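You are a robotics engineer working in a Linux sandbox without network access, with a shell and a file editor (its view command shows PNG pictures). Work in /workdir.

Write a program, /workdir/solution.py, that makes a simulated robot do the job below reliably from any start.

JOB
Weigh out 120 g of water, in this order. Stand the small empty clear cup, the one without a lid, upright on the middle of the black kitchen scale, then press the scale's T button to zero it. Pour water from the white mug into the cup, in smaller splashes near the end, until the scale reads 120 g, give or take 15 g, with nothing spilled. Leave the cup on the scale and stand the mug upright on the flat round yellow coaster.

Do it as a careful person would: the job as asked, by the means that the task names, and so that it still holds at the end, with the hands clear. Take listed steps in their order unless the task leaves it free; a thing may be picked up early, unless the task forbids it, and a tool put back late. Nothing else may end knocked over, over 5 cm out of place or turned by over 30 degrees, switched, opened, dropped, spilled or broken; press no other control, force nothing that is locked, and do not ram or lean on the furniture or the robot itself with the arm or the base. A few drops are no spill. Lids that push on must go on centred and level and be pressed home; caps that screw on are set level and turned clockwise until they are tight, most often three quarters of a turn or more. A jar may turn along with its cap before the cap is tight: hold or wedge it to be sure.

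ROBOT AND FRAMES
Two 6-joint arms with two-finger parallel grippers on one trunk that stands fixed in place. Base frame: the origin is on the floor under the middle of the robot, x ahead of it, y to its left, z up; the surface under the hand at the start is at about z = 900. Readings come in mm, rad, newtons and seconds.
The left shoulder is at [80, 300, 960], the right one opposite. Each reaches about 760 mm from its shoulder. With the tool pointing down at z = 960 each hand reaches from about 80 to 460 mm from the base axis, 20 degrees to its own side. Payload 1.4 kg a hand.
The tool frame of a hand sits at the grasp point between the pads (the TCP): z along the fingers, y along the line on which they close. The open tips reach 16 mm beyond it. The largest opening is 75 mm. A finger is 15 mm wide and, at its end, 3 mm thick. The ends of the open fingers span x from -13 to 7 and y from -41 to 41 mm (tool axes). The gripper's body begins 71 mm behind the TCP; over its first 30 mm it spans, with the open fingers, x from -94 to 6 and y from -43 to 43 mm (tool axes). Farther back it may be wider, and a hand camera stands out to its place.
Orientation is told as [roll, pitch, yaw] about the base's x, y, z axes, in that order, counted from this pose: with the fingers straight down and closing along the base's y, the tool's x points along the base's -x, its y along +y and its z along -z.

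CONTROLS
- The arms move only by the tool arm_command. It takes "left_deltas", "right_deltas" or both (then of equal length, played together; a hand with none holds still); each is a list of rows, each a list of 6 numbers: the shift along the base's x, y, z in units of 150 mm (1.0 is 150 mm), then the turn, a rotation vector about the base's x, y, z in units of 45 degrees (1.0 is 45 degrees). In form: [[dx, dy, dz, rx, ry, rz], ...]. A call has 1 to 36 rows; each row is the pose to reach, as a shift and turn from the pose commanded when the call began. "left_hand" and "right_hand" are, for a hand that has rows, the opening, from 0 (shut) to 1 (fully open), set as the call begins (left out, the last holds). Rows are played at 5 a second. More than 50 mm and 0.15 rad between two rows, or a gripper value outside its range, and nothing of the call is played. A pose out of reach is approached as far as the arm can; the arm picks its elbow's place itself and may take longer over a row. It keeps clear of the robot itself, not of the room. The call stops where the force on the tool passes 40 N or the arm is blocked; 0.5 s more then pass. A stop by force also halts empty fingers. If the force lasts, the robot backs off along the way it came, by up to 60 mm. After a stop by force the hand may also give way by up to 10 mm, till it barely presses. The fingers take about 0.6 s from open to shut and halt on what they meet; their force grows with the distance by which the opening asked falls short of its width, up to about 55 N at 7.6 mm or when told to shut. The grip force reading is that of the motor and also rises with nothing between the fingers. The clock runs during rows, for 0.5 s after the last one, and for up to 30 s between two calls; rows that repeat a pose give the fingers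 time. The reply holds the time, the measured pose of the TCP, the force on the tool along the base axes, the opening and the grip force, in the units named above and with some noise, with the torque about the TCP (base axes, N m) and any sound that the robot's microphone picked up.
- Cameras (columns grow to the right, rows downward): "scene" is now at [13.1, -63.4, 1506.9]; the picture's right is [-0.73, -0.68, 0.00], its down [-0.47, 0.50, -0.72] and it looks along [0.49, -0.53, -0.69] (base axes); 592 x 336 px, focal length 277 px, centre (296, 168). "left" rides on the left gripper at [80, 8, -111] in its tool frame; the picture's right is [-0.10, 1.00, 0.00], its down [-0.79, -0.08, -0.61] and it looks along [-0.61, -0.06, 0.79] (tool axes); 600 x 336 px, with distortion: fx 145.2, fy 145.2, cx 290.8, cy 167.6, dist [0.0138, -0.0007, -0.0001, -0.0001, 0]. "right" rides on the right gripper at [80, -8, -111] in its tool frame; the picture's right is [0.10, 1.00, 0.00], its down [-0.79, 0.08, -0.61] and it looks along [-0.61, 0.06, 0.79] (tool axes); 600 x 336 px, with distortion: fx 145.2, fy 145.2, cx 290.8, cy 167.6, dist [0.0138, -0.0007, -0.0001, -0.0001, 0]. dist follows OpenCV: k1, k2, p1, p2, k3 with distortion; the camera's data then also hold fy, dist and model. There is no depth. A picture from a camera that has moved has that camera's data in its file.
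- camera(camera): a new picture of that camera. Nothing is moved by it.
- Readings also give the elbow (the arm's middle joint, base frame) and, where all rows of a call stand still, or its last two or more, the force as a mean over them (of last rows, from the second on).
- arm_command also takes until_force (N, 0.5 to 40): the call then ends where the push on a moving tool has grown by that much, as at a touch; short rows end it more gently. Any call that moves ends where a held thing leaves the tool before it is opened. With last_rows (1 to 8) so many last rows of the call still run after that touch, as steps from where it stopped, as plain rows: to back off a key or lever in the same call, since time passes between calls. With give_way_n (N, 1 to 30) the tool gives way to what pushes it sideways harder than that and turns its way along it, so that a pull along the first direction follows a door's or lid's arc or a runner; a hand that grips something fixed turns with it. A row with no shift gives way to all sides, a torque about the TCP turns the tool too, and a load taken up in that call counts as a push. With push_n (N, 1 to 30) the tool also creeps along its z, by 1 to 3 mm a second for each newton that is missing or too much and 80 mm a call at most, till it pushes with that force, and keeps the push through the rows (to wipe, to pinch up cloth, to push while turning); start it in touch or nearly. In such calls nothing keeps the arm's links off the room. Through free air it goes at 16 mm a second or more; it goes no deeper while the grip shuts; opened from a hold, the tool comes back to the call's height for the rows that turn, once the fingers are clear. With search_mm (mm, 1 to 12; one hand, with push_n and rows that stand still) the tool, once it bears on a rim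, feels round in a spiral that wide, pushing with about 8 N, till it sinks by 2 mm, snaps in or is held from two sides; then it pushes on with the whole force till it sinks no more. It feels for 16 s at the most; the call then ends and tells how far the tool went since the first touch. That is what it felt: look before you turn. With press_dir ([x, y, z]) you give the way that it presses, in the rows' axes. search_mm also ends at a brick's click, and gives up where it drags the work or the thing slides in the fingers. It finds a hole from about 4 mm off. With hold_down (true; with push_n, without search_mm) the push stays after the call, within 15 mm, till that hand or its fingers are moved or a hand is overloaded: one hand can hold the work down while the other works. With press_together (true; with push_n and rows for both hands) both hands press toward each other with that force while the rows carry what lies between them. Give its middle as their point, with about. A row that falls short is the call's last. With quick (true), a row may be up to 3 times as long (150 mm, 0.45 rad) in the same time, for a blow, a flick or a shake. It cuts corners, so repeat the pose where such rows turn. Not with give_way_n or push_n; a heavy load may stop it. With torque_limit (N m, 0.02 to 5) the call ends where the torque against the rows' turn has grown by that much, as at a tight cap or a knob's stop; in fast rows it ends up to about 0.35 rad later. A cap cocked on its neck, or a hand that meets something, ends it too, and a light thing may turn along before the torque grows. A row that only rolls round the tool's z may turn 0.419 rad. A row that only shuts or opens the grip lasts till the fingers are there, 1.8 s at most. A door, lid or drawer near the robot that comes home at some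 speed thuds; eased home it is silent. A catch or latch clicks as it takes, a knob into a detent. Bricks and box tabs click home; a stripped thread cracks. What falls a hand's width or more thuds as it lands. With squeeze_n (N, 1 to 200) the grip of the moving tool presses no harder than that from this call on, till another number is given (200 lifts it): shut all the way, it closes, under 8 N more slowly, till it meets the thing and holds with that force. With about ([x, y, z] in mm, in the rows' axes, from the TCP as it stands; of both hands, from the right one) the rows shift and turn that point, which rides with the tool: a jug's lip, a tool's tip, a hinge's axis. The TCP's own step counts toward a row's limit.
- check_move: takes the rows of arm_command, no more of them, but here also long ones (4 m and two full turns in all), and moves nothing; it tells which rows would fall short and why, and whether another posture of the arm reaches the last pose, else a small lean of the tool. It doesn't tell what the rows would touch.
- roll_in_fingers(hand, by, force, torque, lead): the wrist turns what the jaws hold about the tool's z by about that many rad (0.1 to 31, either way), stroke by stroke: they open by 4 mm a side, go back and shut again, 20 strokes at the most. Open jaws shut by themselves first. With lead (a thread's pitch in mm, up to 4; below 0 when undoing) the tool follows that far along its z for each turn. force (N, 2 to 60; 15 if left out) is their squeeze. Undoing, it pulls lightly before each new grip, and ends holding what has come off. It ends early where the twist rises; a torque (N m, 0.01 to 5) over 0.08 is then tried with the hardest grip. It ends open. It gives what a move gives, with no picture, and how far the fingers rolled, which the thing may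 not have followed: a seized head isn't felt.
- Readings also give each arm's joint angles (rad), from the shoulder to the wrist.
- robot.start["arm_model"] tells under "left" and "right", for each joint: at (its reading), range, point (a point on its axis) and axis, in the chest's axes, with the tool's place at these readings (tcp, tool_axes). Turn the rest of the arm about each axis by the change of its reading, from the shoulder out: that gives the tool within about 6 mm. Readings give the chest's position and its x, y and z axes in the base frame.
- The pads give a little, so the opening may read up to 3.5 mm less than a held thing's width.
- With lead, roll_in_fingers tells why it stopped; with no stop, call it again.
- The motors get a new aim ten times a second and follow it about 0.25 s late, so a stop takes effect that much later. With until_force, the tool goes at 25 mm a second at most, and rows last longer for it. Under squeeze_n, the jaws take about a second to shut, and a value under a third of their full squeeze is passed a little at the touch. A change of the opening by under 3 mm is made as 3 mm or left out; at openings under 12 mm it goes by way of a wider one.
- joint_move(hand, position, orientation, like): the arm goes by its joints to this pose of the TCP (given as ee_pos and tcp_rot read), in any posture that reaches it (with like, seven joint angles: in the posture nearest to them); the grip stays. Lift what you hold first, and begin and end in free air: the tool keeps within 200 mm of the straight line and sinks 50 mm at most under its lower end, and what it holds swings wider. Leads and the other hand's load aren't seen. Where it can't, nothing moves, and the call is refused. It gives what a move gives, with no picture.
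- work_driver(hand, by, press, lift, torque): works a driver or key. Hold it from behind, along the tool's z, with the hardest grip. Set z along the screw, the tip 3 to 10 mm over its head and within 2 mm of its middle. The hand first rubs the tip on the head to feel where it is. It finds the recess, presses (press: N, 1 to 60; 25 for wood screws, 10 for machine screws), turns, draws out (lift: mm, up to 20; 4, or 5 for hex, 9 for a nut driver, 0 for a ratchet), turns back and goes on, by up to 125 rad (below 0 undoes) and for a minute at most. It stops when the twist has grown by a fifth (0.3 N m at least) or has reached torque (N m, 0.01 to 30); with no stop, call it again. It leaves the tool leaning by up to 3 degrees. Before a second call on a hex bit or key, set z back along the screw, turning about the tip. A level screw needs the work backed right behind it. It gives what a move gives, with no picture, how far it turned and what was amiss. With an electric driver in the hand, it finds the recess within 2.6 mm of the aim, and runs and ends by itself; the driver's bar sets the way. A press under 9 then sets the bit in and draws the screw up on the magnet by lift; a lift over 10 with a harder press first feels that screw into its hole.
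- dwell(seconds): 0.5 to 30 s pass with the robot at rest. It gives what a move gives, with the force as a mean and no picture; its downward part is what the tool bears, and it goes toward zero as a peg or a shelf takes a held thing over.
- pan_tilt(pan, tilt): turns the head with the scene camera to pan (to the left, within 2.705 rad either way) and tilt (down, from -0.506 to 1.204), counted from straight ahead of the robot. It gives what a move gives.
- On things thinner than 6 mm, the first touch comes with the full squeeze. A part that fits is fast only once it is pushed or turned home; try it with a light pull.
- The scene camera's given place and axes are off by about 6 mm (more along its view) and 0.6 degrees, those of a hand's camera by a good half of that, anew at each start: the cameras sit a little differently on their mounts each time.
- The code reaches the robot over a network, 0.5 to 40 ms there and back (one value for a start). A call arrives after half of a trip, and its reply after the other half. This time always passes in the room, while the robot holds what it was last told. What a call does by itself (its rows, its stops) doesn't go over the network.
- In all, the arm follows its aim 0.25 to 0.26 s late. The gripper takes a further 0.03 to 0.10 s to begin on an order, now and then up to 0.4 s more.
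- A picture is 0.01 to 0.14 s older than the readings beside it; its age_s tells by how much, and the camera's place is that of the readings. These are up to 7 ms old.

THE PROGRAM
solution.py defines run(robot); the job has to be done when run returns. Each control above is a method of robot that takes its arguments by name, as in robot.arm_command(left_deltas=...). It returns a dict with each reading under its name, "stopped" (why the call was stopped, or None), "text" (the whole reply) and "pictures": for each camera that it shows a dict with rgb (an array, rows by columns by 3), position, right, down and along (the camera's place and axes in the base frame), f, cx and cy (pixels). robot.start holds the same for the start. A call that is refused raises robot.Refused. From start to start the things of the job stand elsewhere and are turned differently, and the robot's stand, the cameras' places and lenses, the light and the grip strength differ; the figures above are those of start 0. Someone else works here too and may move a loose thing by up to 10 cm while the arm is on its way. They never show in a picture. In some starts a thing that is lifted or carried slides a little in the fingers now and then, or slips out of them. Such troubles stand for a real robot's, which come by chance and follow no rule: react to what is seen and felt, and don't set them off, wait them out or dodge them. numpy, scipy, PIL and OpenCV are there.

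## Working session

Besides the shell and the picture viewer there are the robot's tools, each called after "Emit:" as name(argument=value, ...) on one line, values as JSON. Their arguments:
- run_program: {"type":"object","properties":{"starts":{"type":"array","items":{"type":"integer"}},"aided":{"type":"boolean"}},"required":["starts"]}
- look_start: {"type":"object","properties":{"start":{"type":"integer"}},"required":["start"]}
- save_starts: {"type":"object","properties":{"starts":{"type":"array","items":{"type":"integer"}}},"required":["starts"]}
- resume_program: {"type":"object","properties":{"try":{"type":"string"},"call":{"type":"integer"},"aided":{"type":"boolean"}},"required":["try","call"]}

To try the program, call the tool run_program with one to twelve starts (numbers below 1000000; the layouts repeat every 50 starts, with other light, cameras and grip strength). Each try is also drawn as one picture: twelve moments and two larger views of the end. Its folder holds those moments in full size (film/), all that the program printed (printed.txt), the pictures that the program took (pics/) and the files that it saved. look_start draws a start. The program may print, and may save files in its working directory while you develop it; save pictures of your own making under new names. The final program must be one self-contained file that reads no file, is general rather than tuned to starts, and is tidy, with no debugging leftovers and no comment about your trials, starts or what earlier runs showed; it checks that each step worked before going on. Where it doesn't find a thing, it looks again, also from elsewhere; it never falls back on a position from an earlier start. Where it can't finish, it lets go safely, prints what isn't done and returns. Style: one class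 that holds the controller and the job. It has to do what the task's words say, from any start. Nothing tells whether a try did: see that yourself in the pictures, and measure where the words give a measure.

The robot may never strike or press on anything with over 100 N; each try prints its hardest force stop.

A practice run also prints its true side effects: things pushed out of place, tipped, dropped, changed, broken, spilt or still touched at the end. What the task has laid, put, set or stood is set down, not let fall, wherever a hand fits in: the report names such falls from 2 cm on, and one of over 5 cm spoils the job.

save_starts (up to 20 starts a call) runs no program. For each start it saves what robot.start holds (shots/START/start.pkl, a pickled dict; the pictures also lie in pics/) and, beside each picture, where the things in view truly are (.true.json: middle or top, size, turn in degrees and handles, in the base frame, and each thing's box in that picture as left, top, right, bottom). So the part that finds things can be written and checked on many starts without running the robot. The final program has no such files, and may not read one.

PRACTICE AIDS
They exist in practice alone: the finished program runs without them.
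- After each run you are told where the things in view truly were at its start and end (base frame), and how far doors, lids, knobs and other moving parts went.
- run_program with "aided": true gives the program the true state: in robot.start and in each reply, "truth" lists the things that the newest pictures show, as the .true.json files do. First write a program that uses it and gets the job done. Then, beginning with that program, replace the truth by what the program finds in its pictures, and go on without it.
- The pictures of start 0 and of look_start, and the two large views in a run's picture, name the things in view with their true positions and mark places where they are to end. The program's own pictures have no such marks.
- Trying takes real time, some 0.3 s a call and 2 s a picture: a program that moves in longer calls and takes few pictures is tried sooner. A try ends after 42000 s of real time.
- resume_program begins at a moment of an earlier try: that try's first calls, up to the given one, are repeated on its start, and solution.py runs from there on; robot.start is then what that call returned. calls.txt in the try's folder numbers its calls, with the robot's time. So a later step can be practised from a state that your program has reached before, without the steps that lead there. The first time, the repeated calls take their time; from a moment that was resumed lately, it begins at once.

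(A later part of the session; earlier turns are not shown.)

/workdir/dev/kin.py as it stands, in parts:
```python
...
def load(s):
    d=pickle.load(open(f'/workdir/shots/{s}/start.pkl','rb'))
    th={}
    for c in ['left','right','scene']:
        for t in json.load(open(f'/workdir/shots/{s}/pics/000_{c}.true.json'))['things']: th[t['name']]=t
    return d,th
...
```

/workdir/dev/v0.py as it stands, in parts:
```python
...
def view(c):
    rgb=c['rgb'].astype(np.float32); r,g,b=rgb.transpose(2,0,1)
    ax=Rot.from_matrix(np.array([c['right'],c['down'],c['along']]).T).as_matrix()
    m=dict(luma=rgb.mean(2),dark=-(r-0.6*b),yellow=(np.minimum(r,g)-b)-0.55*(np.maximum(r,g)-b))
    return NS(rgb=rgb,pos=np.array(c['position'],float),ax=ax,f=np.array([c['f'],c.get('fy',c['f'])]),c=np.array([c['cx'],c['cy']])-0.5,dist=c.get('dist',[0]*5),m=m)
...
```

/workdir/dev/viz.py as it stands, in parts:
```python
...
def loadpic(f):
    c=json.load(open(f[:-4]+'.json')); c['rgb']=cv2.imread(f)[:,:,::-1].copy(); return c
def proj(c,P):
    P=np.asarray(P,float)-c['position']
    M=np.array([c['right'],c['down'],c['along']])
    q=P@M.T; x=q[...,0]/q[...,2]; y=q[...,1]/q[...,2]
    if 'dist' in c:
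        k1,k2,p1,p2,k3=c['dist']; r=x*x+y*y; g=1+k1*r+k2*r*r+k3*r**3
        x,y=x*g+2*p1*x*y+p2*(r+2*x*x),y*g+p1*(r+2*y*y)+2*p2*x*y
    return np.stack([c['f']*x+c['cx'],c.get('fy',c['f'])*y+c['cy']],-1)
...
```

View /tmp/m.png

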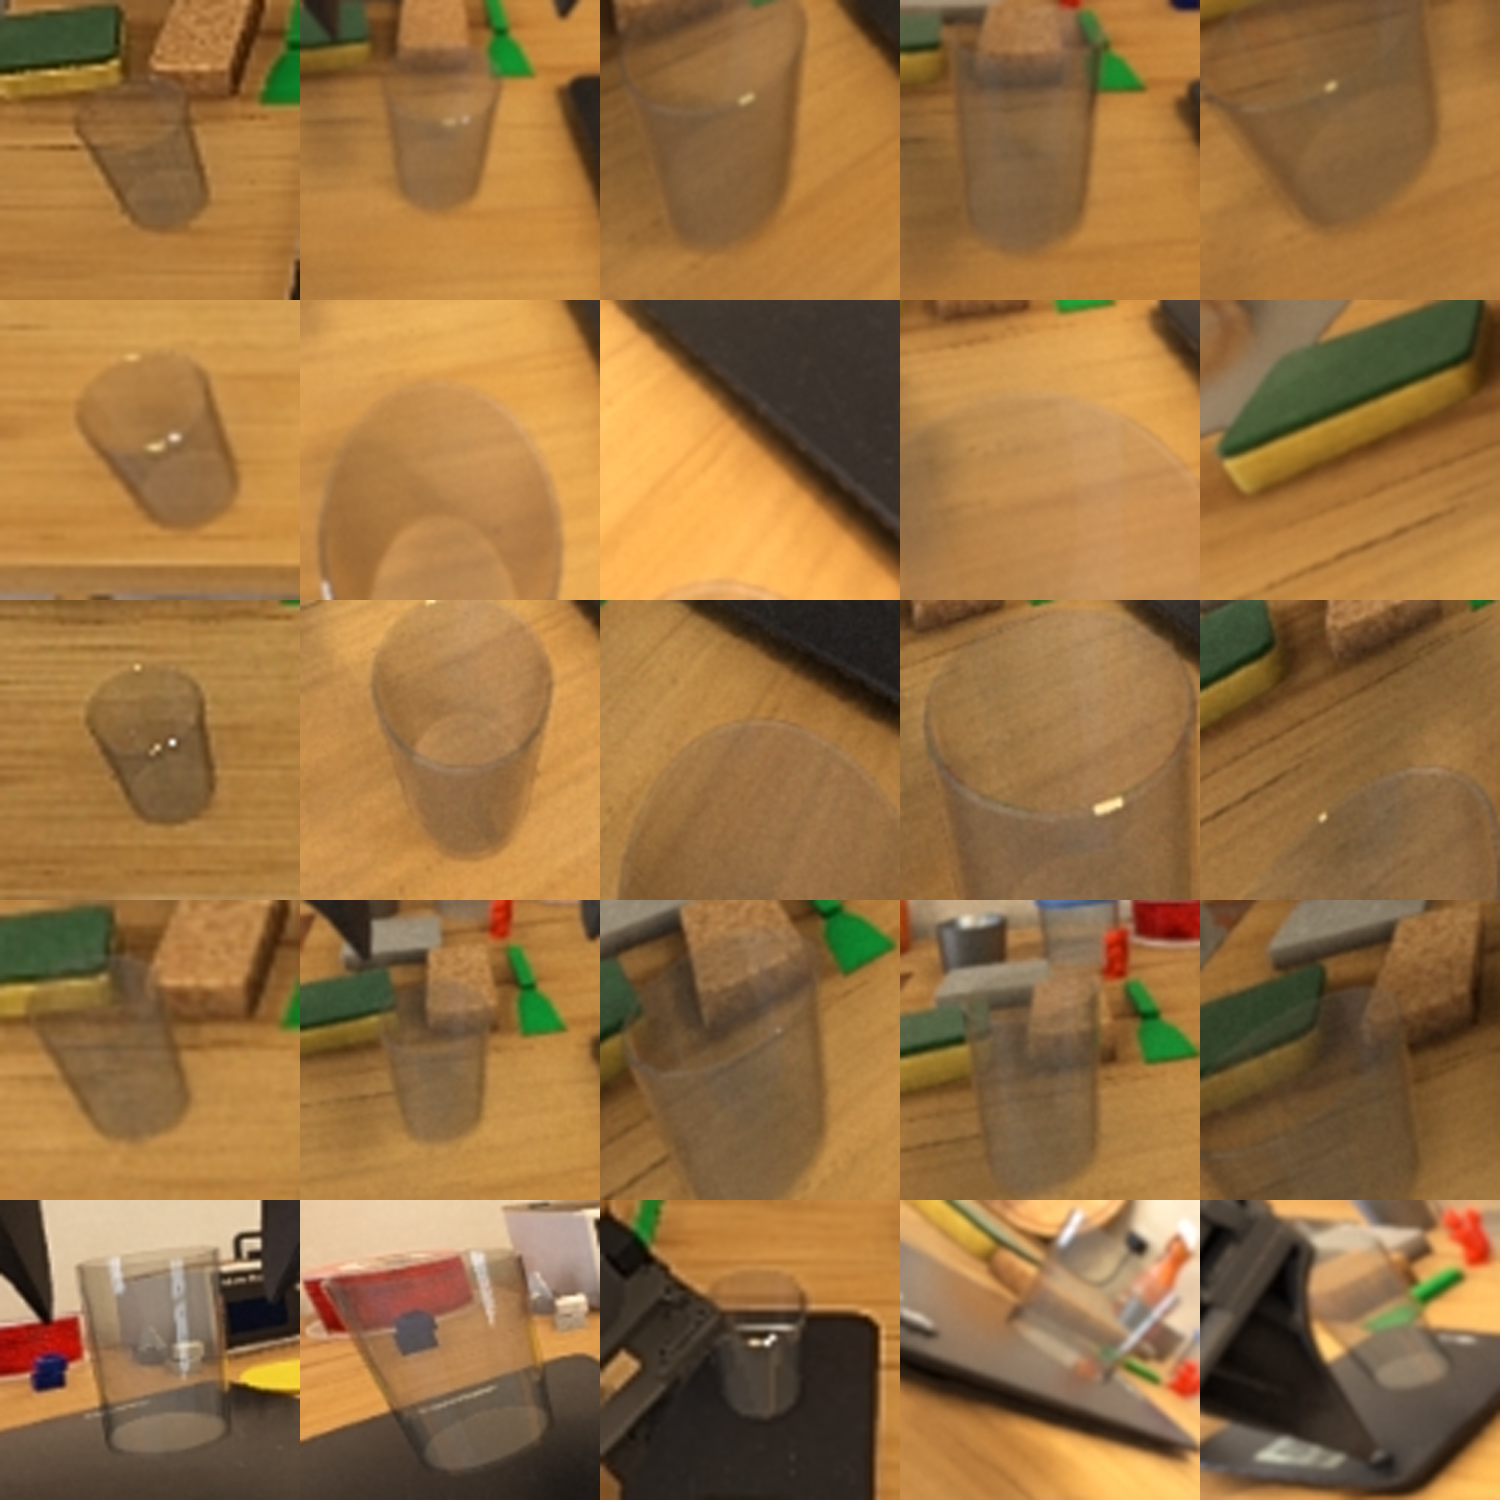

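```bash
cd /workdir; cat > dev/p1.py <<'E'
"""Weigh out 120 g of water: cup onto the scale, tare, pour from the mug, mug onto the coaster.

Lengths are in mm and poses are 4 x 4 matrices in the base frame. The arms read their own poses
only roughly, so one Kalman filter tracks the joint errors, the camera mounts and the things
together. It is fed by fitting the things' outlines to the pictures.
"""
from itertools import product
from types import SimpleNamespace

import cv2
import numpy as np
from PIL import Image, ImageDraw, ImageFont
from scipy.spatial.transform import Rotation

TARGET, TOLERANCE = 120, 15
TABLE = 900.0
UP = np.array([0.0, 0.0, 1.0])
DOWN = np.diag([-1.0, 1.0, -1.0])
SIDE = {"left": 1, "right": -1}
OTHER = {"left": "right", "right": "left"}
inv, norm = np.linalg.inv, np.linalg.norm


# ---------------------------------------------------------------- geometry

def unit(v):
    return v / (norm(v, axis=-1, keepdims=True) + 1e-12)


def dot(a, b):
    return (a * b).sum(-1)


def vector(x, y, z):
    return np.stack(np.broadcast_arrays(x, y, z), -1).astype(float)


def turn(rotvec):
    rotvec = np.asarray(rotvec, float)
    return Rotation.from_rotvec(rotvec.reshape(-1, 3)).as_matrix().reshape(rotvec.shape + (3,))


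def frame(axes, place=(0, 0, 0)):
    pose = np.zeros(np.broadcast_shapes(axes.shape[:-2], np.shape(place)[:-1]) + (4, 4))
    pose[..., :3, :3], pose[..., :3, 3], pose[..., 3, 3] = axes, place, 1
    return pose


def shift(x=0, y=0, z=0):
    return frame(np.eye(3), vector(x, y, z))


def spin(x=0, y=0, z=0):
    """The pose turned by a rotation vector in degrees."""
    return frame(turn(np.radians(vector(x, y, z))))


def upright(place, yaw=0):
    return frame(turn(np.radians(vector(0, 0, yaw))), place)


def pitched(pitch):
    """Tool axes with the fingers raised from straight down toward x by so many degrees."""
    return spin(y=-np.asarray(pitch)) @ frame(DOWN)


def place_of(pose):
    return pose[..., :3, 3]


def bearing(v):
    return np.degrees(np.arctan2(v[..., 1], v[..., 0]))


def wrap(degrees):
    return (degrees + 180) % 360 - 180


def apply(pose, points):
    return points @ np.swapaxes(pose[..., :3, :3], -1, -2) + pose[..., None, :3, 3]


def between(a, b):
    """The shift and the rotation vector, in base axes, that lead from one pose to another."""
    return b[:3, 3] - a[:3, 3], Rotation.from_matrix(b[:3, :3] @ a[:3, :3].T).as_rotvec()


def blend(a, b, parts):
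    step, rotvec = between(a, b)
    parts = np.asarray(parts)[..., None]
    return frame(turn(parts * rotvec) @ a[:3, :3], a[:3, 3] + parts * step)


def screw(twist):
    """The motion of a small twist (rotation vector, then velocity)."""
    return frame(turn(twist[..., :3]), (turn(twist[..., :3] / 2) @ twist[..., 3:, None])[..., 0])


def adjoint(pose):
    """Carries twists from a pose's own axes to those of its parent."""
    axes = pose[:3, :3]
    return np.block([[axes, np.zeros((3, 3))], [np.cross(pose[:3, 3], axes.T).T, axes]])


def combinations(*choices):
    """One array for each list of choices, together running through all combinations."""
    return [grid.ravel() for grid in np.meshgrid(*choices, indexing="ij")]


def ring(radius, z, count=48):
    angle = np.arange(count) * 2 * np.pi / count
    return vector(radius * np.cos(angle), radius * np.sin(angle), z)


def box(xs, ys, zs):
    return np.array(list(product(xs, ys, zs)), float)


def resample(points, step):
    length = np.r_[0, np.cumsum(norm(np.diff(points, axis=0), axis=1))]
    marks = np.arange(step / 2, length[-1], step)
    return np.stack([np.interp(marks, length, column) for column in points.T], -1)


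def plate(half_x, half_y, corner, z):
    """The edge of a rectangle with round corners."""
    arc = apply(spin(z=3.75), ring(corner, z))
    edge = arc + np.sign(arc) * [half_x - corner, half_y - corner, 0]
    return resample(np.vstack([edge, edge[:1]]), min(corner, 5))


# ---------------------------------------------------------------- the things
# Each has its origin under its middle. The scale's display and the mug's handle lie toward -x.

CUP_RADIUS, CUP_HEIGHT = 35.0, 85.0
MUG_RADIUS, MUG_BORE, MUG_HEIGHT, MUG_DEPTH = 41.0, 38.0, 110.0, 105.0
HANDLE = np.array([-73.5, 0.0, 63.0])
COASTER_RADIUS, COASTER_HEIGHT = 56.0, 4.0
PAN = np.array([18.0, 0.0, 18.0])
BUTTON = np.array([-86.0, -55.0, 21.0])
DISPLAY, DISPLAY_HALF = np.array([-86.4, 0.0, 18.0]), (12.4, 30.9)


def part(cue, *points, tube=0.0):
    """A convex body, or a tube along a curve, that stands out in the named cue."""
    return SimpleNamespace(cue=cue, points=np.vstack(points), tube=tube)


def finger(gap, side):
    return np.array([(6, 0, 15), (-6, 0, 15), (6, 4, 13), (-6, 4, 13), (6, 20, -48), (6, 0, -60),
                     (-94, 0, -66), (-94, 20, -66), (6, 22, -72)]) * [1, side, 1] + [0, side * gap / 2, 0]


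HANDLE_CURVE = resample(vector([-44, -60, -69, -73.5, -73.5, -69, -60, -44], 0,
                               [93, 93, 88, 78, 46, 36, 31, 31]), 5)
SHAPES = {
    "scale": [part("dark", plate(110, 85, 21, 18), plate(110, 85, 21, 12), plate(106, 81, 21, 0)),
              part("light", plate(*DISPLAY_HALF, 1, 0) + DISPLAY)],
    "coaster": [part("yellow", ring(COASTER_RADIUS, 0), ring(COASTER_RADIUS, COASTER_HEIGHT))],
    "mug": [part("white", ring(MUG_RADIUS, 0), ring(MUG_RADIUS, MUG_HEIGHT)),
            part("ridge", ring(MUG_RADIUS - 1.5, MUG_HEIGHT, 30), tube=1.5),
            part("white", HANDLE_CURVE, tube=5.5)],
    "cup": [part("clear", ring(27.5, 0), ring(CUP_RADIUS, CUP_HEIGHT))],
}
FINGERTIPS = [part("black", np.array([(5, 41, 12), (5, 39, 14.5), (-2.7, 37.5, 11.4), (-13.8, 37.5, 2.8),
                                      (5, 45.5, -10)]) * [1, side, 1]) for side in (1, -1)]


def distance_to(name, pose, points):
    """How far points lie outside a thing."""
    x, y, z = np.moveaxis(apply(inv(pose), points), -1, 0)
    if name == "scale":
        return norm(np.maximum(vector(abs(x) - 110, abs(y) - 85, z - BUTTON[2]), 0), axis=-1)
    radius, height = {"cup": (CUP_RADIUS, CUP_HEIGHT), "mug": (MUG_RADIUS, MUG_HEIGHT),
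                      "coaster": (COASTER_RADIUS, COASTER_HEIGHT)}[name]
    body = np.hypot(np.maximum(np.hypot(x, y) - radius, 0), np.maximum(abs(z - height / 2) - height / 2, 0))
    if name == "mug":
        return np.minimum(body, norm(np.maximum(vector(abs(x + 60) - 20, abs(y) - 6, abs(z - 62) - 37), 0), axis=-1))
    return body


# ---------------------------------------------------------------- the arms

UPPER_ARM, FOREARM, WRIST_LINK = 264.0, 252.2, 74.0
WRIST = np.array([-44.0, 0.0, -166.3])


def shoulder(hand):
    return np.array([60.0, 300.0 * SIDE[hand], 960.0])


def posture(hand, tool):
    """The joints' places and axes for tool poses, and the strain: 0 at ease, 1 at a limit of the arm."""
    along, wrist = tool[..., :3, 2], apply(tool, WRIST[None])[..., 0, :]
    out = unit((wrist - shoulder(hand)) * [1, 1, 0])
    across = np.cross(UP, out)
    link = unit(along - dot(along, across)[..., None] * across)
    root, bend = shoulder(hand) + 20 * out, wrist - WRIST_LINK * link
    span = norm(bend - root, axis=-1)
    spread = np.arccos(np.clip((UPPER_ARM ** 2 + span ** 2 - FOREARM ** 2) / (2 * UPPER_ARM * span), -1, 1))
    lean = np.arctan2(dot(bend - root, out), (bend - root)[..., 2]) - spread
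    elbow = root + UPPER_ARM * (np.sin(lean)[..., None] * out + np.cos(lean)[..., None] * UP)
    forearm, swivel = unit(bend - elbow), np.cross(across, link)
    flex = np.arctan2(dot(np.cross(forearm, link), across), dot(forearm, link)) - 0.24
    sway = np.arcsin(np.clip(dot(along, across), -1, 1))
    roll = np.arctan2(dot(np.cross(swivel, tool[..., :3, 0]), along), dot(swivel, tool[..., :3, 0]))
    strain = np.max([(span - 465) / 49, (230 - span) / 100, (abs(lean - 0.26) - 1.45) / 0.3,
                     (abs(flex) - 1.2) / 0.3, (abs(sway) - 0.85) / 0.45, (abs(roll) - 1.7) / 0.3,
                     (130 - dot(wrist - shoulder(hand), out)) / 90, 0 * span], axis=0)
    return SimpleNamespace(strain=strain, places=[shoulder(hand), root, elbow, bend, wrist, wrist],
                           axes=[UP, across, across, across, swivel, along])


def joint_twists(hand, tool):
    arm = posture(hand, tool)
    return np.hstack([arm.axes, np.cross(arm.places, arm.axes)])


def hand_bodies(gap):
    """Convex bodies, in tool axes, that make up a gripper."""
    return [finger(gap, 1), finger(gap, -1), box((-94, 6), (-45, 45), (-71, -101)),
            np.vstack([ring(33, z, 12) for z in (-101, -130, -160, -195)]) + [WRIST[0], 0, 0]]


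def arm_balls(hand, tool, gap):
    """Centres and radii of balls that stand for an arm. The first four are the fingers."""
    half = gap / 2
    balls = np.array([(-2, half, 7, 9), (-2, -half, 7, 9), (-20, half + 4, -30, 22), (-20, -half - 4, -30, 22),
                      (-16, 30, -80, 26), (-16, -30, -80, 26), (-72, 30, -80, 26), (-72, -30, -80, 26),
                      (-44, 0, -125, 38), (30, 0, -125, 18), (84, 8 * SIDE[hand], -117, 21), (*WRIST, 48)])
    _, root, elbow, bend, _, _ = posture(hand, tool).places
    limb = np.stack([bend, (2 * bend + elbow) / 3, (bend + 2 * elbow) / 3, elbow, (elbow + root) / 2], -2)
    return np.concatenate([apply(tool, balls[:, :3]), limb], -2), np.r_[balls[:, 3], [52] * 5]


# ---------------------------------------------------------------- pictures

def make_view(picture):
    """A picture with its lens and its cues, each scaled so that a clear edge is a step of about 1."""
    red, green, blue = picture["rgb"].astype(np.float32).transpose(2, 0, 1)
    grey = (red + green + blue) / 3
    off_grey = np.sqrt((red - blue - 0.12 * grey) ** 2 + 0.5 * (red + blue - 2 * green) ** 2 + 0.5 * (grey - 120) ** 2)
    cues = {"dark": (0.6 * blue - red) / 40, "black": -red / 30, "light": grey / 50, "ridge": blue / 14,
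            "yellow": (np.minimum(red, green) - 0.55 * np.maximum(red, green) - 0.45 * blue) / 20,
            "white": (blue - 0.3 * red) / 22, "clear": -np.log(off_grey + 15) / 0.12}
    axes = Rotation.from_matrix(np.array([picture[k] for k in ("right", "down", "along")]).T).as_matrix()
    return SimpleNamespace(cues=cues, blurred={}, grey=grey, told=frame(axes, picture["position"]),
                           focal=np.array([picture["f"], picture.get("fy", picture["f"])]),
                           centre=np.array([picture["cx"], picture["cy"]]) - 0.5,
                           distortion=picture.get("dist", (0, 0))[:2])


def project(view, points):
    local = (points - view.pose[:3, 3]) @ view.pose[:3, :3]
    flat = local[..., :2] / np.maximum(local[..., 2:], 1e-3)
    square = np.minimum(dot(flat, flat), 9)[..., None]
    flat = flat * (1 + square * (view.distortion[0] + square * view.distortion[1]))
    return np.clip(flat * view.focal + view.centre, -9999, 9999)


def sample(image, pixels):
    """Values between the pixels; NaN outside the picture."""
    grid = pixels.reshape(-1, pixels.shape[-2], 2).astype(np.float32)
    return cv2.remap(image, grid, None, cv2.INTER_LINEAR, borderValue=np.nan).reshape(pixels.shape[:-1])


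def silhouette(view, points):
    """Indices of the points that bound a convex body in a picture."""
    ahead = np.flatnonzero((points - view.pose[:3, 3]) @ view.pose[:3, 2] > 8)
    if len(ahead) < 3:
        return ahead[:0]
    return ahead[cv2.convexHull(project(view, points[ahead]).astype(np.float32), returnPoints=False)[:, 0]]


def depth_map(view, bodies):
    """For each pixel, how far off the nearest of these convex bodies is."""
    depth = np.full(view.grey.shape, 9999, np.float32)
    ranges = [norm(body.mean(0) - place_of(view.pose)) for body in bodies]
    for index in np.argsort(ranges)[::-1]:
        edge = bodies[index][silhouette(view, bodies[index])]
        if len(edge):
            cv2.fillConvexPoly(depth, np.int32(project(view, edge).round()), float(ranges[index]))
    return cv2.erode(depth, np.ones((5, 5), np.uint8), borderValue=0)


def in_sight(view, points):
    return sample(view.depth, project(view, points)) > norm(points - place_of(view.pose), axis=-1)


def outline(view, pose, shape):
    """The visible edges of a shape: for each part, points in the shape's axes and their normals in the picture."""
    eye, edges = place_of(inv(pose) @ view.pose), []
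    for piece in shape:
        if piece.tube:
            out = unit(np.cross(np.gradient(piece.points, axis=0), piece.points - eye)) * piece.tube
            core = np.vstack([piece.points] * 2)
            points = core + np.vstack([out, -out])
            normals = unit(project(view, apply(pose, points)) - project(view, apply(pose, core)))
            ray = core[:, None] + np.arange(8, 130, 6)[:, None] * unit(eye - core)[:, None]
            free = ~((norm(ray[..., :2], axis=-1) < MUG_RADIUS) & (ray[..., 2] < MUG_HEIGHT)).any(1)
        else:
            corners = piece.points[silhouette(view, apply(pose, piece.points))]
            fine = resample(np.vstack([corners, corners[:1]]), 1.0) if len(corners) else corners
            if len(fine) < 20:
                continue
            stride = int(np.clip(len(fine) // 50, 2, 8))
            way = unit(np.gradient(project(view, apply(pose, fine)), axis=0))[::stride]
            points, normals = fine[::stride], way[:, ::-1] * [1, -1]
            free = np.ones(len(points), bool)
        seen = free & in_sight(view, apply(pose, points))
        if seen.any():
            edges.append(SimpleNamespace(part=piece, points=points[seen], normals=normals[seen], share=seen.mean()))
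    return edges


def support(view, poses, edges, reach):
    """For each pose, how well the picture bears the edges out, from 1 down; reach is the blur in pixels."""
    steps = []
    for edge in edges:
        key = (edge.part.cue, reach)
        if key not in view.blurred:
            view.blurred[key] = cv2.GaussianBlur(view.cues[edge.part.cue], (0, 0), 0.5 * reach)
        pixels = project(view, apply(poses, edge.points))
        inner, outer = (sample(view.blurred[key], pixels + way * reach * edge.normals) for way in (-1, 1))
        steps.append(np.nan_to_num(inner - outer))
    steps = np.concatenate(steps, -1)
    return np.maximum(steps / np.hypot(steps, 0.8), -0.3).mean(-1)


def edge_offsets(view, pose, edge, reach):
    """How far along its normal each point's edge lies in the picture, and how strong it is."""
    marks = np.arange(-reach - 1.5, reach + 1.6, 0.5)
    pixels = project(view, apply(pose, edge.points))[:, None] + marks[:, None] * edge.normals[:, None]
    along = (edge.normals[:, ::-1] * [1, -1])[:, None]
    profile = np.mean([sample(view.cues[edge.part.cue], pixels + k * along) for k in (-1, 0, 1)], 0)
    steps, marks = np.nan_to_num(profile[:, :-4] - profile[:, 4:]), marks[2:-2]
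    best = 1 + np.argmax((steps * (1 - 0.3 * (marks / reach) ** 2))[:, 1:-1], 1)
    before, peak, after = (steps[np.arange(len(best)), best + k] for k in (-1, 0, 1))
    return marks[best] + 0.25 * np.clip((after - before) / np.maximum(2 * peak - before - after, 1e-3), -2, 2), peak


def edge_motion(view, pose, edges, modes):
    """How many pixels each point moves along its normal for each column of twists."""
    points, normals = np.vstack([e.points for e in edges]), np.vstack([e.normals for e in edges])
    moved = project(view, apply(pose @ screw(0.01 * modes.T), points)) - project(view, apply(pose, points))
    return 100 * dot(moved, normals).T


def fit_outline(view, pose, shape, doubt, random):
    """Fit a shape to a picture, given the covariance of its twist; None if too little of it shows.

    Gives the twist, the information that the picture holds on it, and the share of the outline that was met.
    """
    edges = outline(view, pose, shape)
    if not edges or edges[0].part is not shape[0] or edges[0].share < 0.2:
        return None
    modes = np.linalg.cholesky(doubt + np.diag([1e-9] * 3 + [1e-4] * 3))
    best, cloud = np.zeros(6), 1.3 * np.eye(6)
    motion = edge_motion(view, pose, edges, modes)
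    for count in (1500, 500, 400, 300, 300, 300, 300):
        spread = np.median(norm(motion @ cloud, axis=1))
        if spread < 0.9:
            break
        trials = np.vstack([best, best + random.standard_normal((count, 6)) @ cloud.T])
        reach = int(np.clip(round(spread / 2.5), 1, 5))
        merit = 60 * support(view, pose @ screw(trials @ modes.T), edges, reach) - 0.5 * dot(trials, trials)
        elite = trials[np.argsort(-merit)[:20]]
        best = elite[0]
        cloud = np.linalg.cholesky(0.6 * (elite - best).T @ (elite - best) / 20 + 0.03 * cloud @ cloud.T)
        edges = outline(view, pose @ screw(modes @ best), shape) or edges
    for reach in (3.5, 2.5, 2.0):
        now = pose @ screw(modes @ best)
        edges = outline(view, now, shape)
        if not edges or edges[0].part is not shape[0]:
            return None
        offsets, strength = np.hstack([edge_offsets(view, now, edge, reach) for edge in edges])
        motion, step = edge_motion(view, now, edges, modes), np.zeros(6)
        slack = np.hypot(0.6, 0.6 * view.focal[0] / norm(
            apply(now, np.vstack([e.points for e in edges])) - place_of(view.pose), axis=1))
        for _ in range(4):
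            miss = (offsets - motion @ step) / slack
            weights = np.clip(strength - 0.25, 0, 0.75) / (1 + (2 * miss / reach) ** 2) ** 2 / (4 * slack ** 2)
            gain = motion.T * weights @ motion
            step = np.linalg.solve(gain + np.eye(6), motion.T @ (weights * offsets) - best)
        best = best + step
    met = (strength > 0.45) & (abs(miss) < 1.5)
    return SimpleNamespace(twist=modes @ best, information=inv(modes).T @ gain @ inv(modes), surprise=best @ best,
                           met=met[:len(edges[0].points)].mean(), share=edges[0].share, edges=edges, hits=met)


def search_table(view, shape, middle, extent, yaws):
    """Likely upright poses of a shape around a place, the best first."""
    pixel = norm(middle - place_of(view.pose)) / view.focal[0]
    reach = int(np.clip(round(5 / pixel), 2, 5))
    near = np.arange(-40, 40, 8 if len(yaws) > 1 else 5)
    offsets = vector(*combinations(near, near), 0)
    tiles = np.arange(-(extent // 80), extent // 80 + 1) * 80
    found = []
    for x, y, yaw in product(tiles, tiles, yaws):
        centre = middle + [x, y, 0]
        if min(norm(centre - shoulder(hand)) for hand in SIDE) > 880:
            continue
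        edges = outline(view, upright(centre, yaw), shape)
        if edges and edges[0].share > 0.3:
            poses = upright(centre + offsets, yaw)
            merit = support(view, poses, edges, reach) * min(1, 0.4 + edges[0].share)
            found.append((merit.max(), poses[merit.argmax()]))
    return sorted(found, key=lambda entry: -entry[0])

E
cat > /tmp/t.py <<'E'
import time,pickle,sys
from viz import load,grid
from p1 import *
np.set_printoptions(precision=2,suppress=True,linewidth=200)
TN=dict(scale='kitchen scale',coaster='round coaster',mug='plastic mug',cup='rinsing cup')
def true_pose(t,n):
    t=t[TN[n]]; yaw={'scale':t['yaw']+90,'mug':t['yaw']+180}.get(n,0)
    return upright([*t['centre'][:2],900],yaw)@shift(19.5*(n=='mug'))
rnd=np.random.default_rng(0)
for st in (59,61,72,80):
    s,t,log=pickle.load(open(f'runs/006_start{st}/log.pkl','rb'))
    for i in (0,2):
        v=make_view(log[i][1]); v.pose=v.told; v.depth=depth_map(v,[])
        for n in SHAPES:
            t0=time.time()
            sh=SHAPES[n][:2]
            f=search_table(v,sh,np.array([500,0,900.]),720,np.arange(-60,61,10) if n=='scale' else [0])
            T=true_pose(t,n); t1=time.time()
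            wrong=[x for x in f if norm(place_of(x[1]-T))>50][0]
            D=np.diag([1e-4,1e-4,0.01,25,25,9])
            a=fit_outline(v,f[0][1],sh,D,rnd); b=fit_outline(v,wrong[1],sh,D,rnd)
            print(st,i,n,round(f[0][0],2),place_of(f[0][1]@screw(a.twist)-T),round(a.met,2),'| wrong',round(wrong[0],2),place_of(wrong[1])[:2],b and round(b.met,2),'t %.1f %.2f'%(t1-t0,time.time()-t1))
E
./py /tmp/t.py
```

```text
59 0 scale 0.91 [-2.66  2.7  -1.88] 0.88 | wrong 0.47 [ 820. -168.] 0.13 t 4.5 0.07
59 0 coaster 0.95 [-1.95  2.06 -0.61] 1.0 | wrong 0.4 [720. 405.] 0.5 t 0.2 0.02
59 0 mug 0.69 [-6.07  2.76  2.38] 0.87 | wrong 0.48 [845. 355.] 0.37 t 0.5 0.03
59 0 cup 0.92 [-0.18  3.22  0.17] 0.74 | wrong 0.85 [295. 360.] 0.21 t 0.2 0.02
59 2 scale 0.91 [ 2.47  4.13 -3.09] 0.88 | wrong 0.46 [ 828. -168.] 0.12 t 3.9 0.06
59 2 coaster 0.95 [ 2.38  3.05 -0.86] 1.0 | wrong 0.38 [ 835. -455.] 0.12 t 0.2 0.02
59 2 mug 0.67 [1.27 2.28 0.7 ] 0.98 | wrong 0.47 [855. 360.] 0.38 t 0.5 0.03
59 2 cup 0.89 [-0.39  5.45  0.77] 0.89 | wrong 0.82 [ 515. -220.] 0.47 t 0.2 0.02
61 0 scale 0.93 [ 5.9  -8.34 -2.09] 1.0 | wrong 0.46 [292. 752.] 0.4 t 4.3 0.05
61 0 coaster 0.94 [ 4.45 -9.34 -0.19] 1.0 | wrong 0.5 [730. 395.] 0.54 t 0.2 0.02
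61 0 mug 0.69 [ 0.77 -7.43  2.41] 0.9 | wrong 0.48 [855. 340.] 0.47 t 0.5 0.03
61 0 cup 0.9 [ 5.9  -9.14  0.86] 0.77 | wrong 0.88 [ 520. -210.] 0.45 t 0.2 0.02
61 2 scale 0.93 [ 4.25 -9.02 -3.41] 0.82 | wrong 0.47 [ 828. -176.] 0.1 t 3.7 0.06
61 2 coaster 0.94 [ 3.46 -9.92 -0.86] 1.0 | wrong 0.47 [725. 390.] 0.28 t 0.2 0.02
61 2 mug 0.69 [ 0.19 -8.37  2.18] 0.97 | wrong 0.41 [855. 330.] 0.45 t 0.4 0.03
61 2 cup 0.89 [ 4.61 -9.96  0.77] 0.75 | wrong 0.85 [ 515. -210.] 0.25 t 0.2 0.02
72 0 scale 0.92 [ 5.2  -4.22 -1.17] 0.98 | wrong 0.48 [ 836. -280.] 0.1 t 4.3 0.06
72 0 coaster 0.95 [ 8.01 -5.5  -0.15] 1.0 | wrong 0.45 [895.  50.] 0.25 t 0.2 0.02
72 0 mug 0.69 [ 3.23 -5.96  1.71] 0.72 | wrong 0.47 [850. 265.] 0.53 t 0.5 0.03
72 0 cup 0.9 [ 1.76 -1.    1.  ] 0.75 | wrong 0.83 [ 770. -155.] 0.6 t 0.2 0.02
72 2 scale 0.91 [ 1.93 -3.88 -2.37] 0.86 | wrong 0.46 [ 828. -272.] 0.11 t 3.8 0.06
72 2 coaster 0.94 [ 3.11 -5.09 -0.21] 1.0 | wrong 0.42 [ 820. -595.] 0.15 t 0.2 0.02
72 2 mug 0.69 [-2.35 -3.77  1.66] 0.65 | wrong 0.43 [850. 260.] 0.42 t 0.4 0.03
72 2 cup 0.88 [-1.05 -1.42  0.24] 0.79 | wrong 0.85 [ 430. -670.] 0.45 t 0.2 0.02
80 0 scale 0.9 [-1.39 17.3  -1.68] 0.93 | wrong 0.44 [ 820. -152.] 0.08 t 3.9 0.06
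80 0 coaster 0.95 [-0.38 15.25 -1.01] 1.0 | wrong 0.39 [890. 175.] 0.17 t 0.2 0.02
80 0 mug 0.75 [-5.38 15.87  2.07] 0.92 | wrong 0.46 [855. 375.] 0.38 t 0.5 0.03
80 0 cup 0.82 [ 6.39 24.81 -0.92] 0.7 | wrong 0.8 [ 170. -250.] 0.36 t 0.2 0.02
80 2 scale 0.92 [ 7.87 21.08  1.42] 0.85 | wrong 0.44 [ 836. -152.] 0.09 t 3.5 0.05
80 2 coaster 0.95 [11.01 18.8  -0.48] 1.0 | wrong 0.39 [ 840. -445.] 0.12 t 0.2 0.02
80 2 mug 0.69 [ 8.37 17.51  1.64] 0.95 | wrong 0.37 [815. -95.] 0.42 t 0.4 0.03
80 2 cup 0.82 [ 197.94 -681.72   -0.01] 0.34 | wrong 0.82 [ 790. -375.] 0.34 t 0.2 0.02
```

```bash
cd /workdir; cat > dev/dv.py <<'E'
import time,pickle,sys,glob
from viz import load,grid,loadpic
from p1 import *
np.set_printoptions(precision=1,suppress=True,linewidth=200)
TN=dict(scale='kitchen scale',coaster='round coaster',mug='plastic mug',cup='rinsing cup')
def true_pose(t,n):
    t=t[TN[n]]; yaw={'scale':t['yaw']+90,'mug':t['yaw']+180}.get(n,0)
    return upright([*t['centre'][:2],t['foot_top_z'][0]],yaw)@shift(19.5*(n=='mug'))
def overlay(v,img,pose,edges,hits=None,size=300,flip=False,label=''):
    uv=project(v,apply(pose,np.vstack([e.points for e in edges])))
    c=(uv.min(0)+uv.max(0))/2; w=max(np.ptp(uv,axis=0).max()*0.65,20); k=size/2/w*(-1 if flip else 1)
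    M=np.array([[k,0,size/2-k*c[0]],[0,k,size/2-k*c[1]]])
    if img.ndim==2:
        im=cv2.warpAffine(img,M,(size,size),flags=cv2.INTER_CUBIC); im=np.uint8(np.clip(128+(im-np.median(im))*22,0,255)); im=np.dstack([im]*3)
    else: im=cv2.warpAffine(np.ascontiguousarray(img[:,:,::-1]),M,(size,size),flags=cv2.INTER_CUBIC)
    for i,p in enumerate(uv@M[:,:2].T+M[:,2]):
        cv2.circle(im,tuple(np.int32(p*16)),20,(255,0,0) if hits is None or hits[i] else (0,0,255),-1,cv2.LINE_AA,4)
    cv2.putText(im,label,(3,14),0,0.45,(0,0,0),3); cv2.putText(im,label,(3,14),0,0.45,(255,255,255),1)
    return im
E
cat > /tmp/t.py <<'E'
from dv import *
rnd=np.random.default_rng(0); ims=[]
for st in (59,61,72,80):
    s,t,log=pickle.load(open(f'runs/006_start{st}/log.pkl','rb'))
    v=make_view(log[0][1]); v.pose=v.told; v.depth=depth_map(v,[]); off=0
    for n in ('coaster','cup','mug','scale'):
        T=true_pose(t,n); T[:3,3]+=off
        a=fit_outline(v,T,SHAPES[n],np.diag([1e-6,1e-6,1e-4,100,100,0.1])*(1 if n=='coaster' else 0.1),rnd)
        P=T@screw(a.twist)
        if n=='coaster': off=place_of(P-T); continue
        print(st,n,place_of(P-T),a.met)
        ims.append(overlay(v,log[0][1]['rgb'],P,a.edges,a.hits))
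        if n!='scale':ims.append(overlay(v,v.cues[SHAPES[n][0].cue],P,a.edges,a.hits))
cv2.imwrite('/tmp/m.png',grid(ims,5))
E
./py /tmp/t.py
```

```text
59 cup [0.7 0.5 0. ] 0.6792452830188679
59 mug [-0.4 -1.2  0. ] 0.9833333333333333
59 scale [-1.4  0.6 -0. ] 1.0
61 cup [1.8 0.5 0. ] 0.7735849056603774
61 mug [ 0.9 -0.3  0. ] 0.9833333333333333
61 scale [ 0.8  1.2 -0. ] 0.8571428571428571
72 cup [-1.4  1.3 -0. ] 0.6415094339622641
72 mug [ 0.3 -1.3  0. ] 0.8166666666666667
72 scale [-1.5  1.1 -0. ] 0.9896907216494846
80 cup [-0.2  5.3  0. ] 0.7547169811320755
80 mug [-2.8 -0.2 -0. ] 0.9166666666666666
80 scale [-1.5  2.  -0. ] 0.9081632653061225
```

View /tmp/m.png

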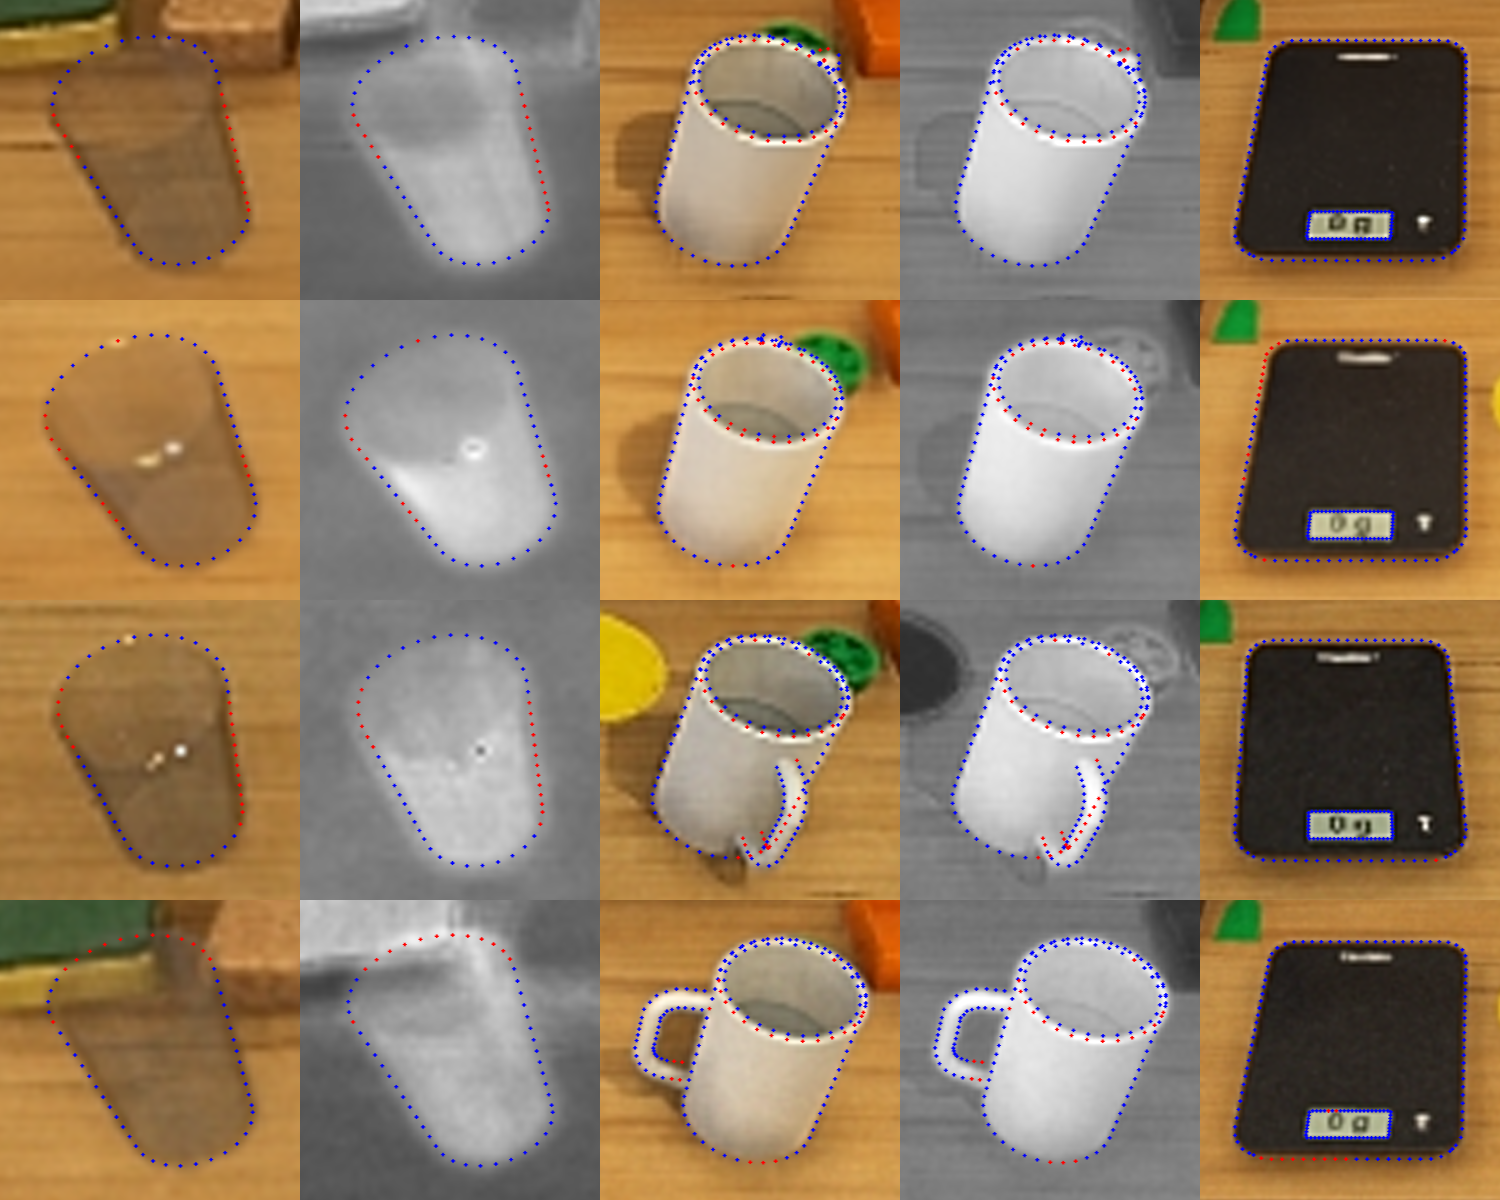

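```bash
cd /workdir; python3 - <<'E'
s=open('dev/p1.py').read()
s=s.replace('''    off_grey = np.sqrt((red - blue - 0.12 * grey) ** 2 + 0.5 * (red + blue - 2 * green) ** 2 + 0.5 * (grey - 120) ** 2)\n''','')
s=s.replace('-np.log(off_grey + 15) / 0.12','-abs(red - 0.5 * blue - 58) / 9')
s=s.replace('part("white", ring(MUG_RADIUS, 0), ring','part("white", ring(MUG_RADIUS, 2), ring')
open('dev/p1.py','w').write(s)
E
cat > /tmp/t.py <<'E'
from dv import *
rnd=np.random.default_rng(0); ims=[]
_,t=load(4); T=true_pose(t,'scale')
def rect(v,P):
    u,w=np.meshgrid((np.arange(248)-123.5)/4,(np.arange(100)-49.5)/4)
    return sample(v.grey,project(v,apply(P,vector(-w,-u,0)+DISPLAY)))
def text(s,size):
    im=Image.new('L',(248,100),200); ImageDraw.Draw(im).text((124,50),s,30,ImageFont.load_default(size),anchor='mm'); return np.array(im)
log=pickle.load(open('runs/010_start4/log.pkl','rb'))
pics=[(loadpic('runs/005_start4/pics/024_left.png'),'25 g'),(loadpic('runs/005_start4/pics/039_left.png'),'25 g')]+[(log[i][2],s) for i,s in ((3,'0 g'),(6,'16 g'),(7,'49 g'),(11,'63 g'),(28,'77 g'),(38,'80 g'))]
for c,s in pics:
    v=make_view(c); v.pose=v.told; v.depth=depth_map(v,[])
    a=fit_outline(v,T,SHAPES['scale'],np.diag([.003]*3+[150]*3),rnd); P=T@screw(a.twist)
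    b=fit_outline(v,P,SHAPES['scale'][1:],np.diag([.001]*3+[4]*3),rnd); P=P@screw(b.twist)
    print(a.met,b.met)
    ims+=[np.uint8(rect(v,P)),text(s,72),text(s,78)]
cv2.imwrite('/tmp/m.png',grid(ims,6))
E
./py /tmp/t.py
```

```text
0.8735632183908046 1.0
0.9777777777777777 1.0
0.5520833333333334 1.0
0.5208333333333334 1.0
0.5208333333333334 1.0
0.53125 1.0
0.5 1.0
0.46875 1.0
```

View /tmp/m.png

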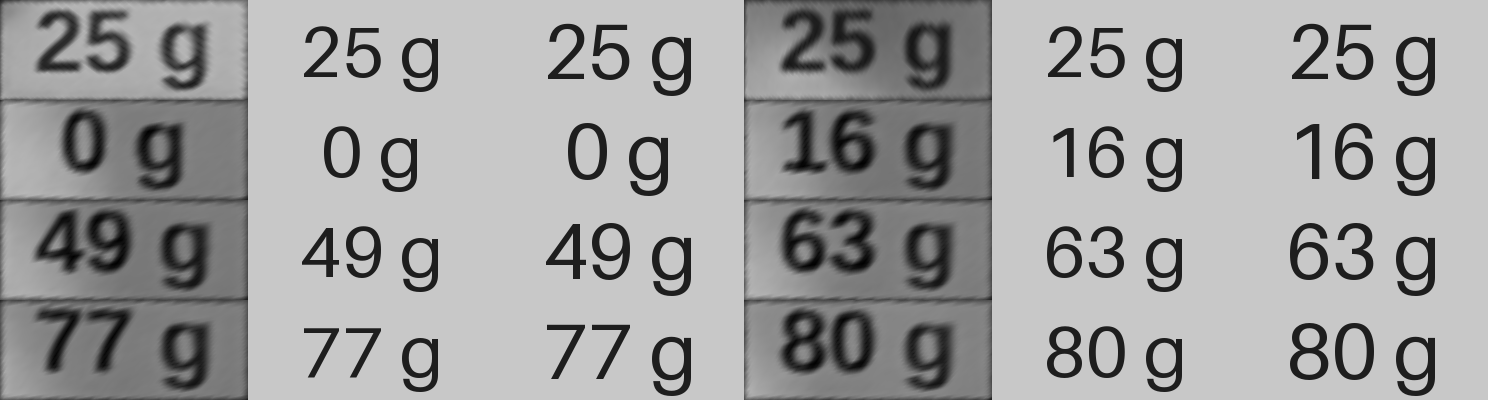

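View /tmp/m.png

```text
The path /tmp/m.png does not exist. Please provide a valid path.
```

```bash
cd /workdir; sed -i 's/print(s,\[(r.grams/print(s,[r and (r.grams/' /tmp/t.py; ./py /tmp/t.py
```

```text
25 [(25, 0.96, 0.063), (25, 0.91, 0.05)]; 25 [(25, 0.95, 0.049), (25, 0.93, 0.037)]; 0 [(0, 0.94, 0.65), (0, 0.97, 0.633)]; 0 [(7, 0.55, 0.162), (7, 0.59, 0.166)]; 0 [None, None]; 25 [(77, 0.12, 0.003), (77, 0.13, 0.001)]; 0 [(0, 0.86, 0.564), (0, 0.92, 0.582)]; 0 [(8, 0.49, 0.193), (0, 0.53, 0.49)]; 0 [(0, 0.96, 0.651), (0, 0.93, 0.616)]; 16 [(16, 0.95, 0.074), (16, 0.93, 0.055)]; 49 [(49, 0.95, 0.096), (49, 0.92, 0.063)]; 51 [(51, 0.95, 0.037), (51, 0.92, 0.034)]; 12 [(12, 0.95, 0.077), (12, 0.92, 0.057)]; 60 [(60, 0.95, 0.019), (60, 0.92, 0.015)]; 63 [(63, 0.95, 0.018), (63, 0.91, 0.015)]; 26 [(26, 0.95, 0.062), (26, 0.92, 0.049)]; 36 [(36, 0.94, 0.024), (36, 0.91, 0.027)]; 43 [(43, 0.95, 0.102), (43, 0.92, 0.069)]; 63 [(63, 0.95, 0.019), (63, 0.91, 0.016)]; 50 [(50, 0.95, 0.027), (50, 0.92, 0.026)]; 47 [(47, 0.95, 0.101), (47, 0.92, 0.066)]; 44 [(44, 0.95, 0.099), (44, 0.92, 0.063)]; 50 [(50, 0.95, 0.027), (50, 0.92, 0.026)]; 55 [(55, 0.94, 0.037), (55, 0.91, 0.033)]; 59 [(59, 0.95, 0.028), (59, 0.92, 0.026)]; 57 [(57, 0.95, 0.038), (57, 0.91, 0.034)]; 57 [(57, 0.95, 0.038), (57, 0.91, 0.034)]; 57 [(57, 0.95, 0.039), (57, 0.91, 0.034)]; 61 [(61, 0.95, 0.02), (61, 0.92, 0.017)]; 64 [(64, 0.95, 0.019), (64, 0.92, 0.016)]; 94 [(94, 0.95, 0.028), (94, 0.92, 0.021)]; 77 [(77, 0.94, 0.08), (77, 0.91, 0.052)]; 72 [(72, 0.95, 0.066), (72, 0.91, 0.048)]; 65 [(65, 0.94, 0.02), (65, 0.91, 0.017)]; 67 [(67, 0.95, 0.021), (67, 0.91, 0.018)]; 72 [(72, 0.95, 0.069), (72, 0.91, 0.05)]; 92 [(92, 0.95, 0.03), (92, 0.91, 0.024)]; 74 [(74, 0.94, 0.073), (74, 0.91, 0.046)]; 74 [(74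, 0.94, 0.071), (74, 0.91, 0.044)]; 74 [(74, 0.94, 0.073), (74, 0.91, 0.046)]; 76 [(76, 0.95, 0.069), (76, 0.91, 0.049)]; 80 [(80, 0.95, 0.027), (80, 0.92, 0.018)]; 
```

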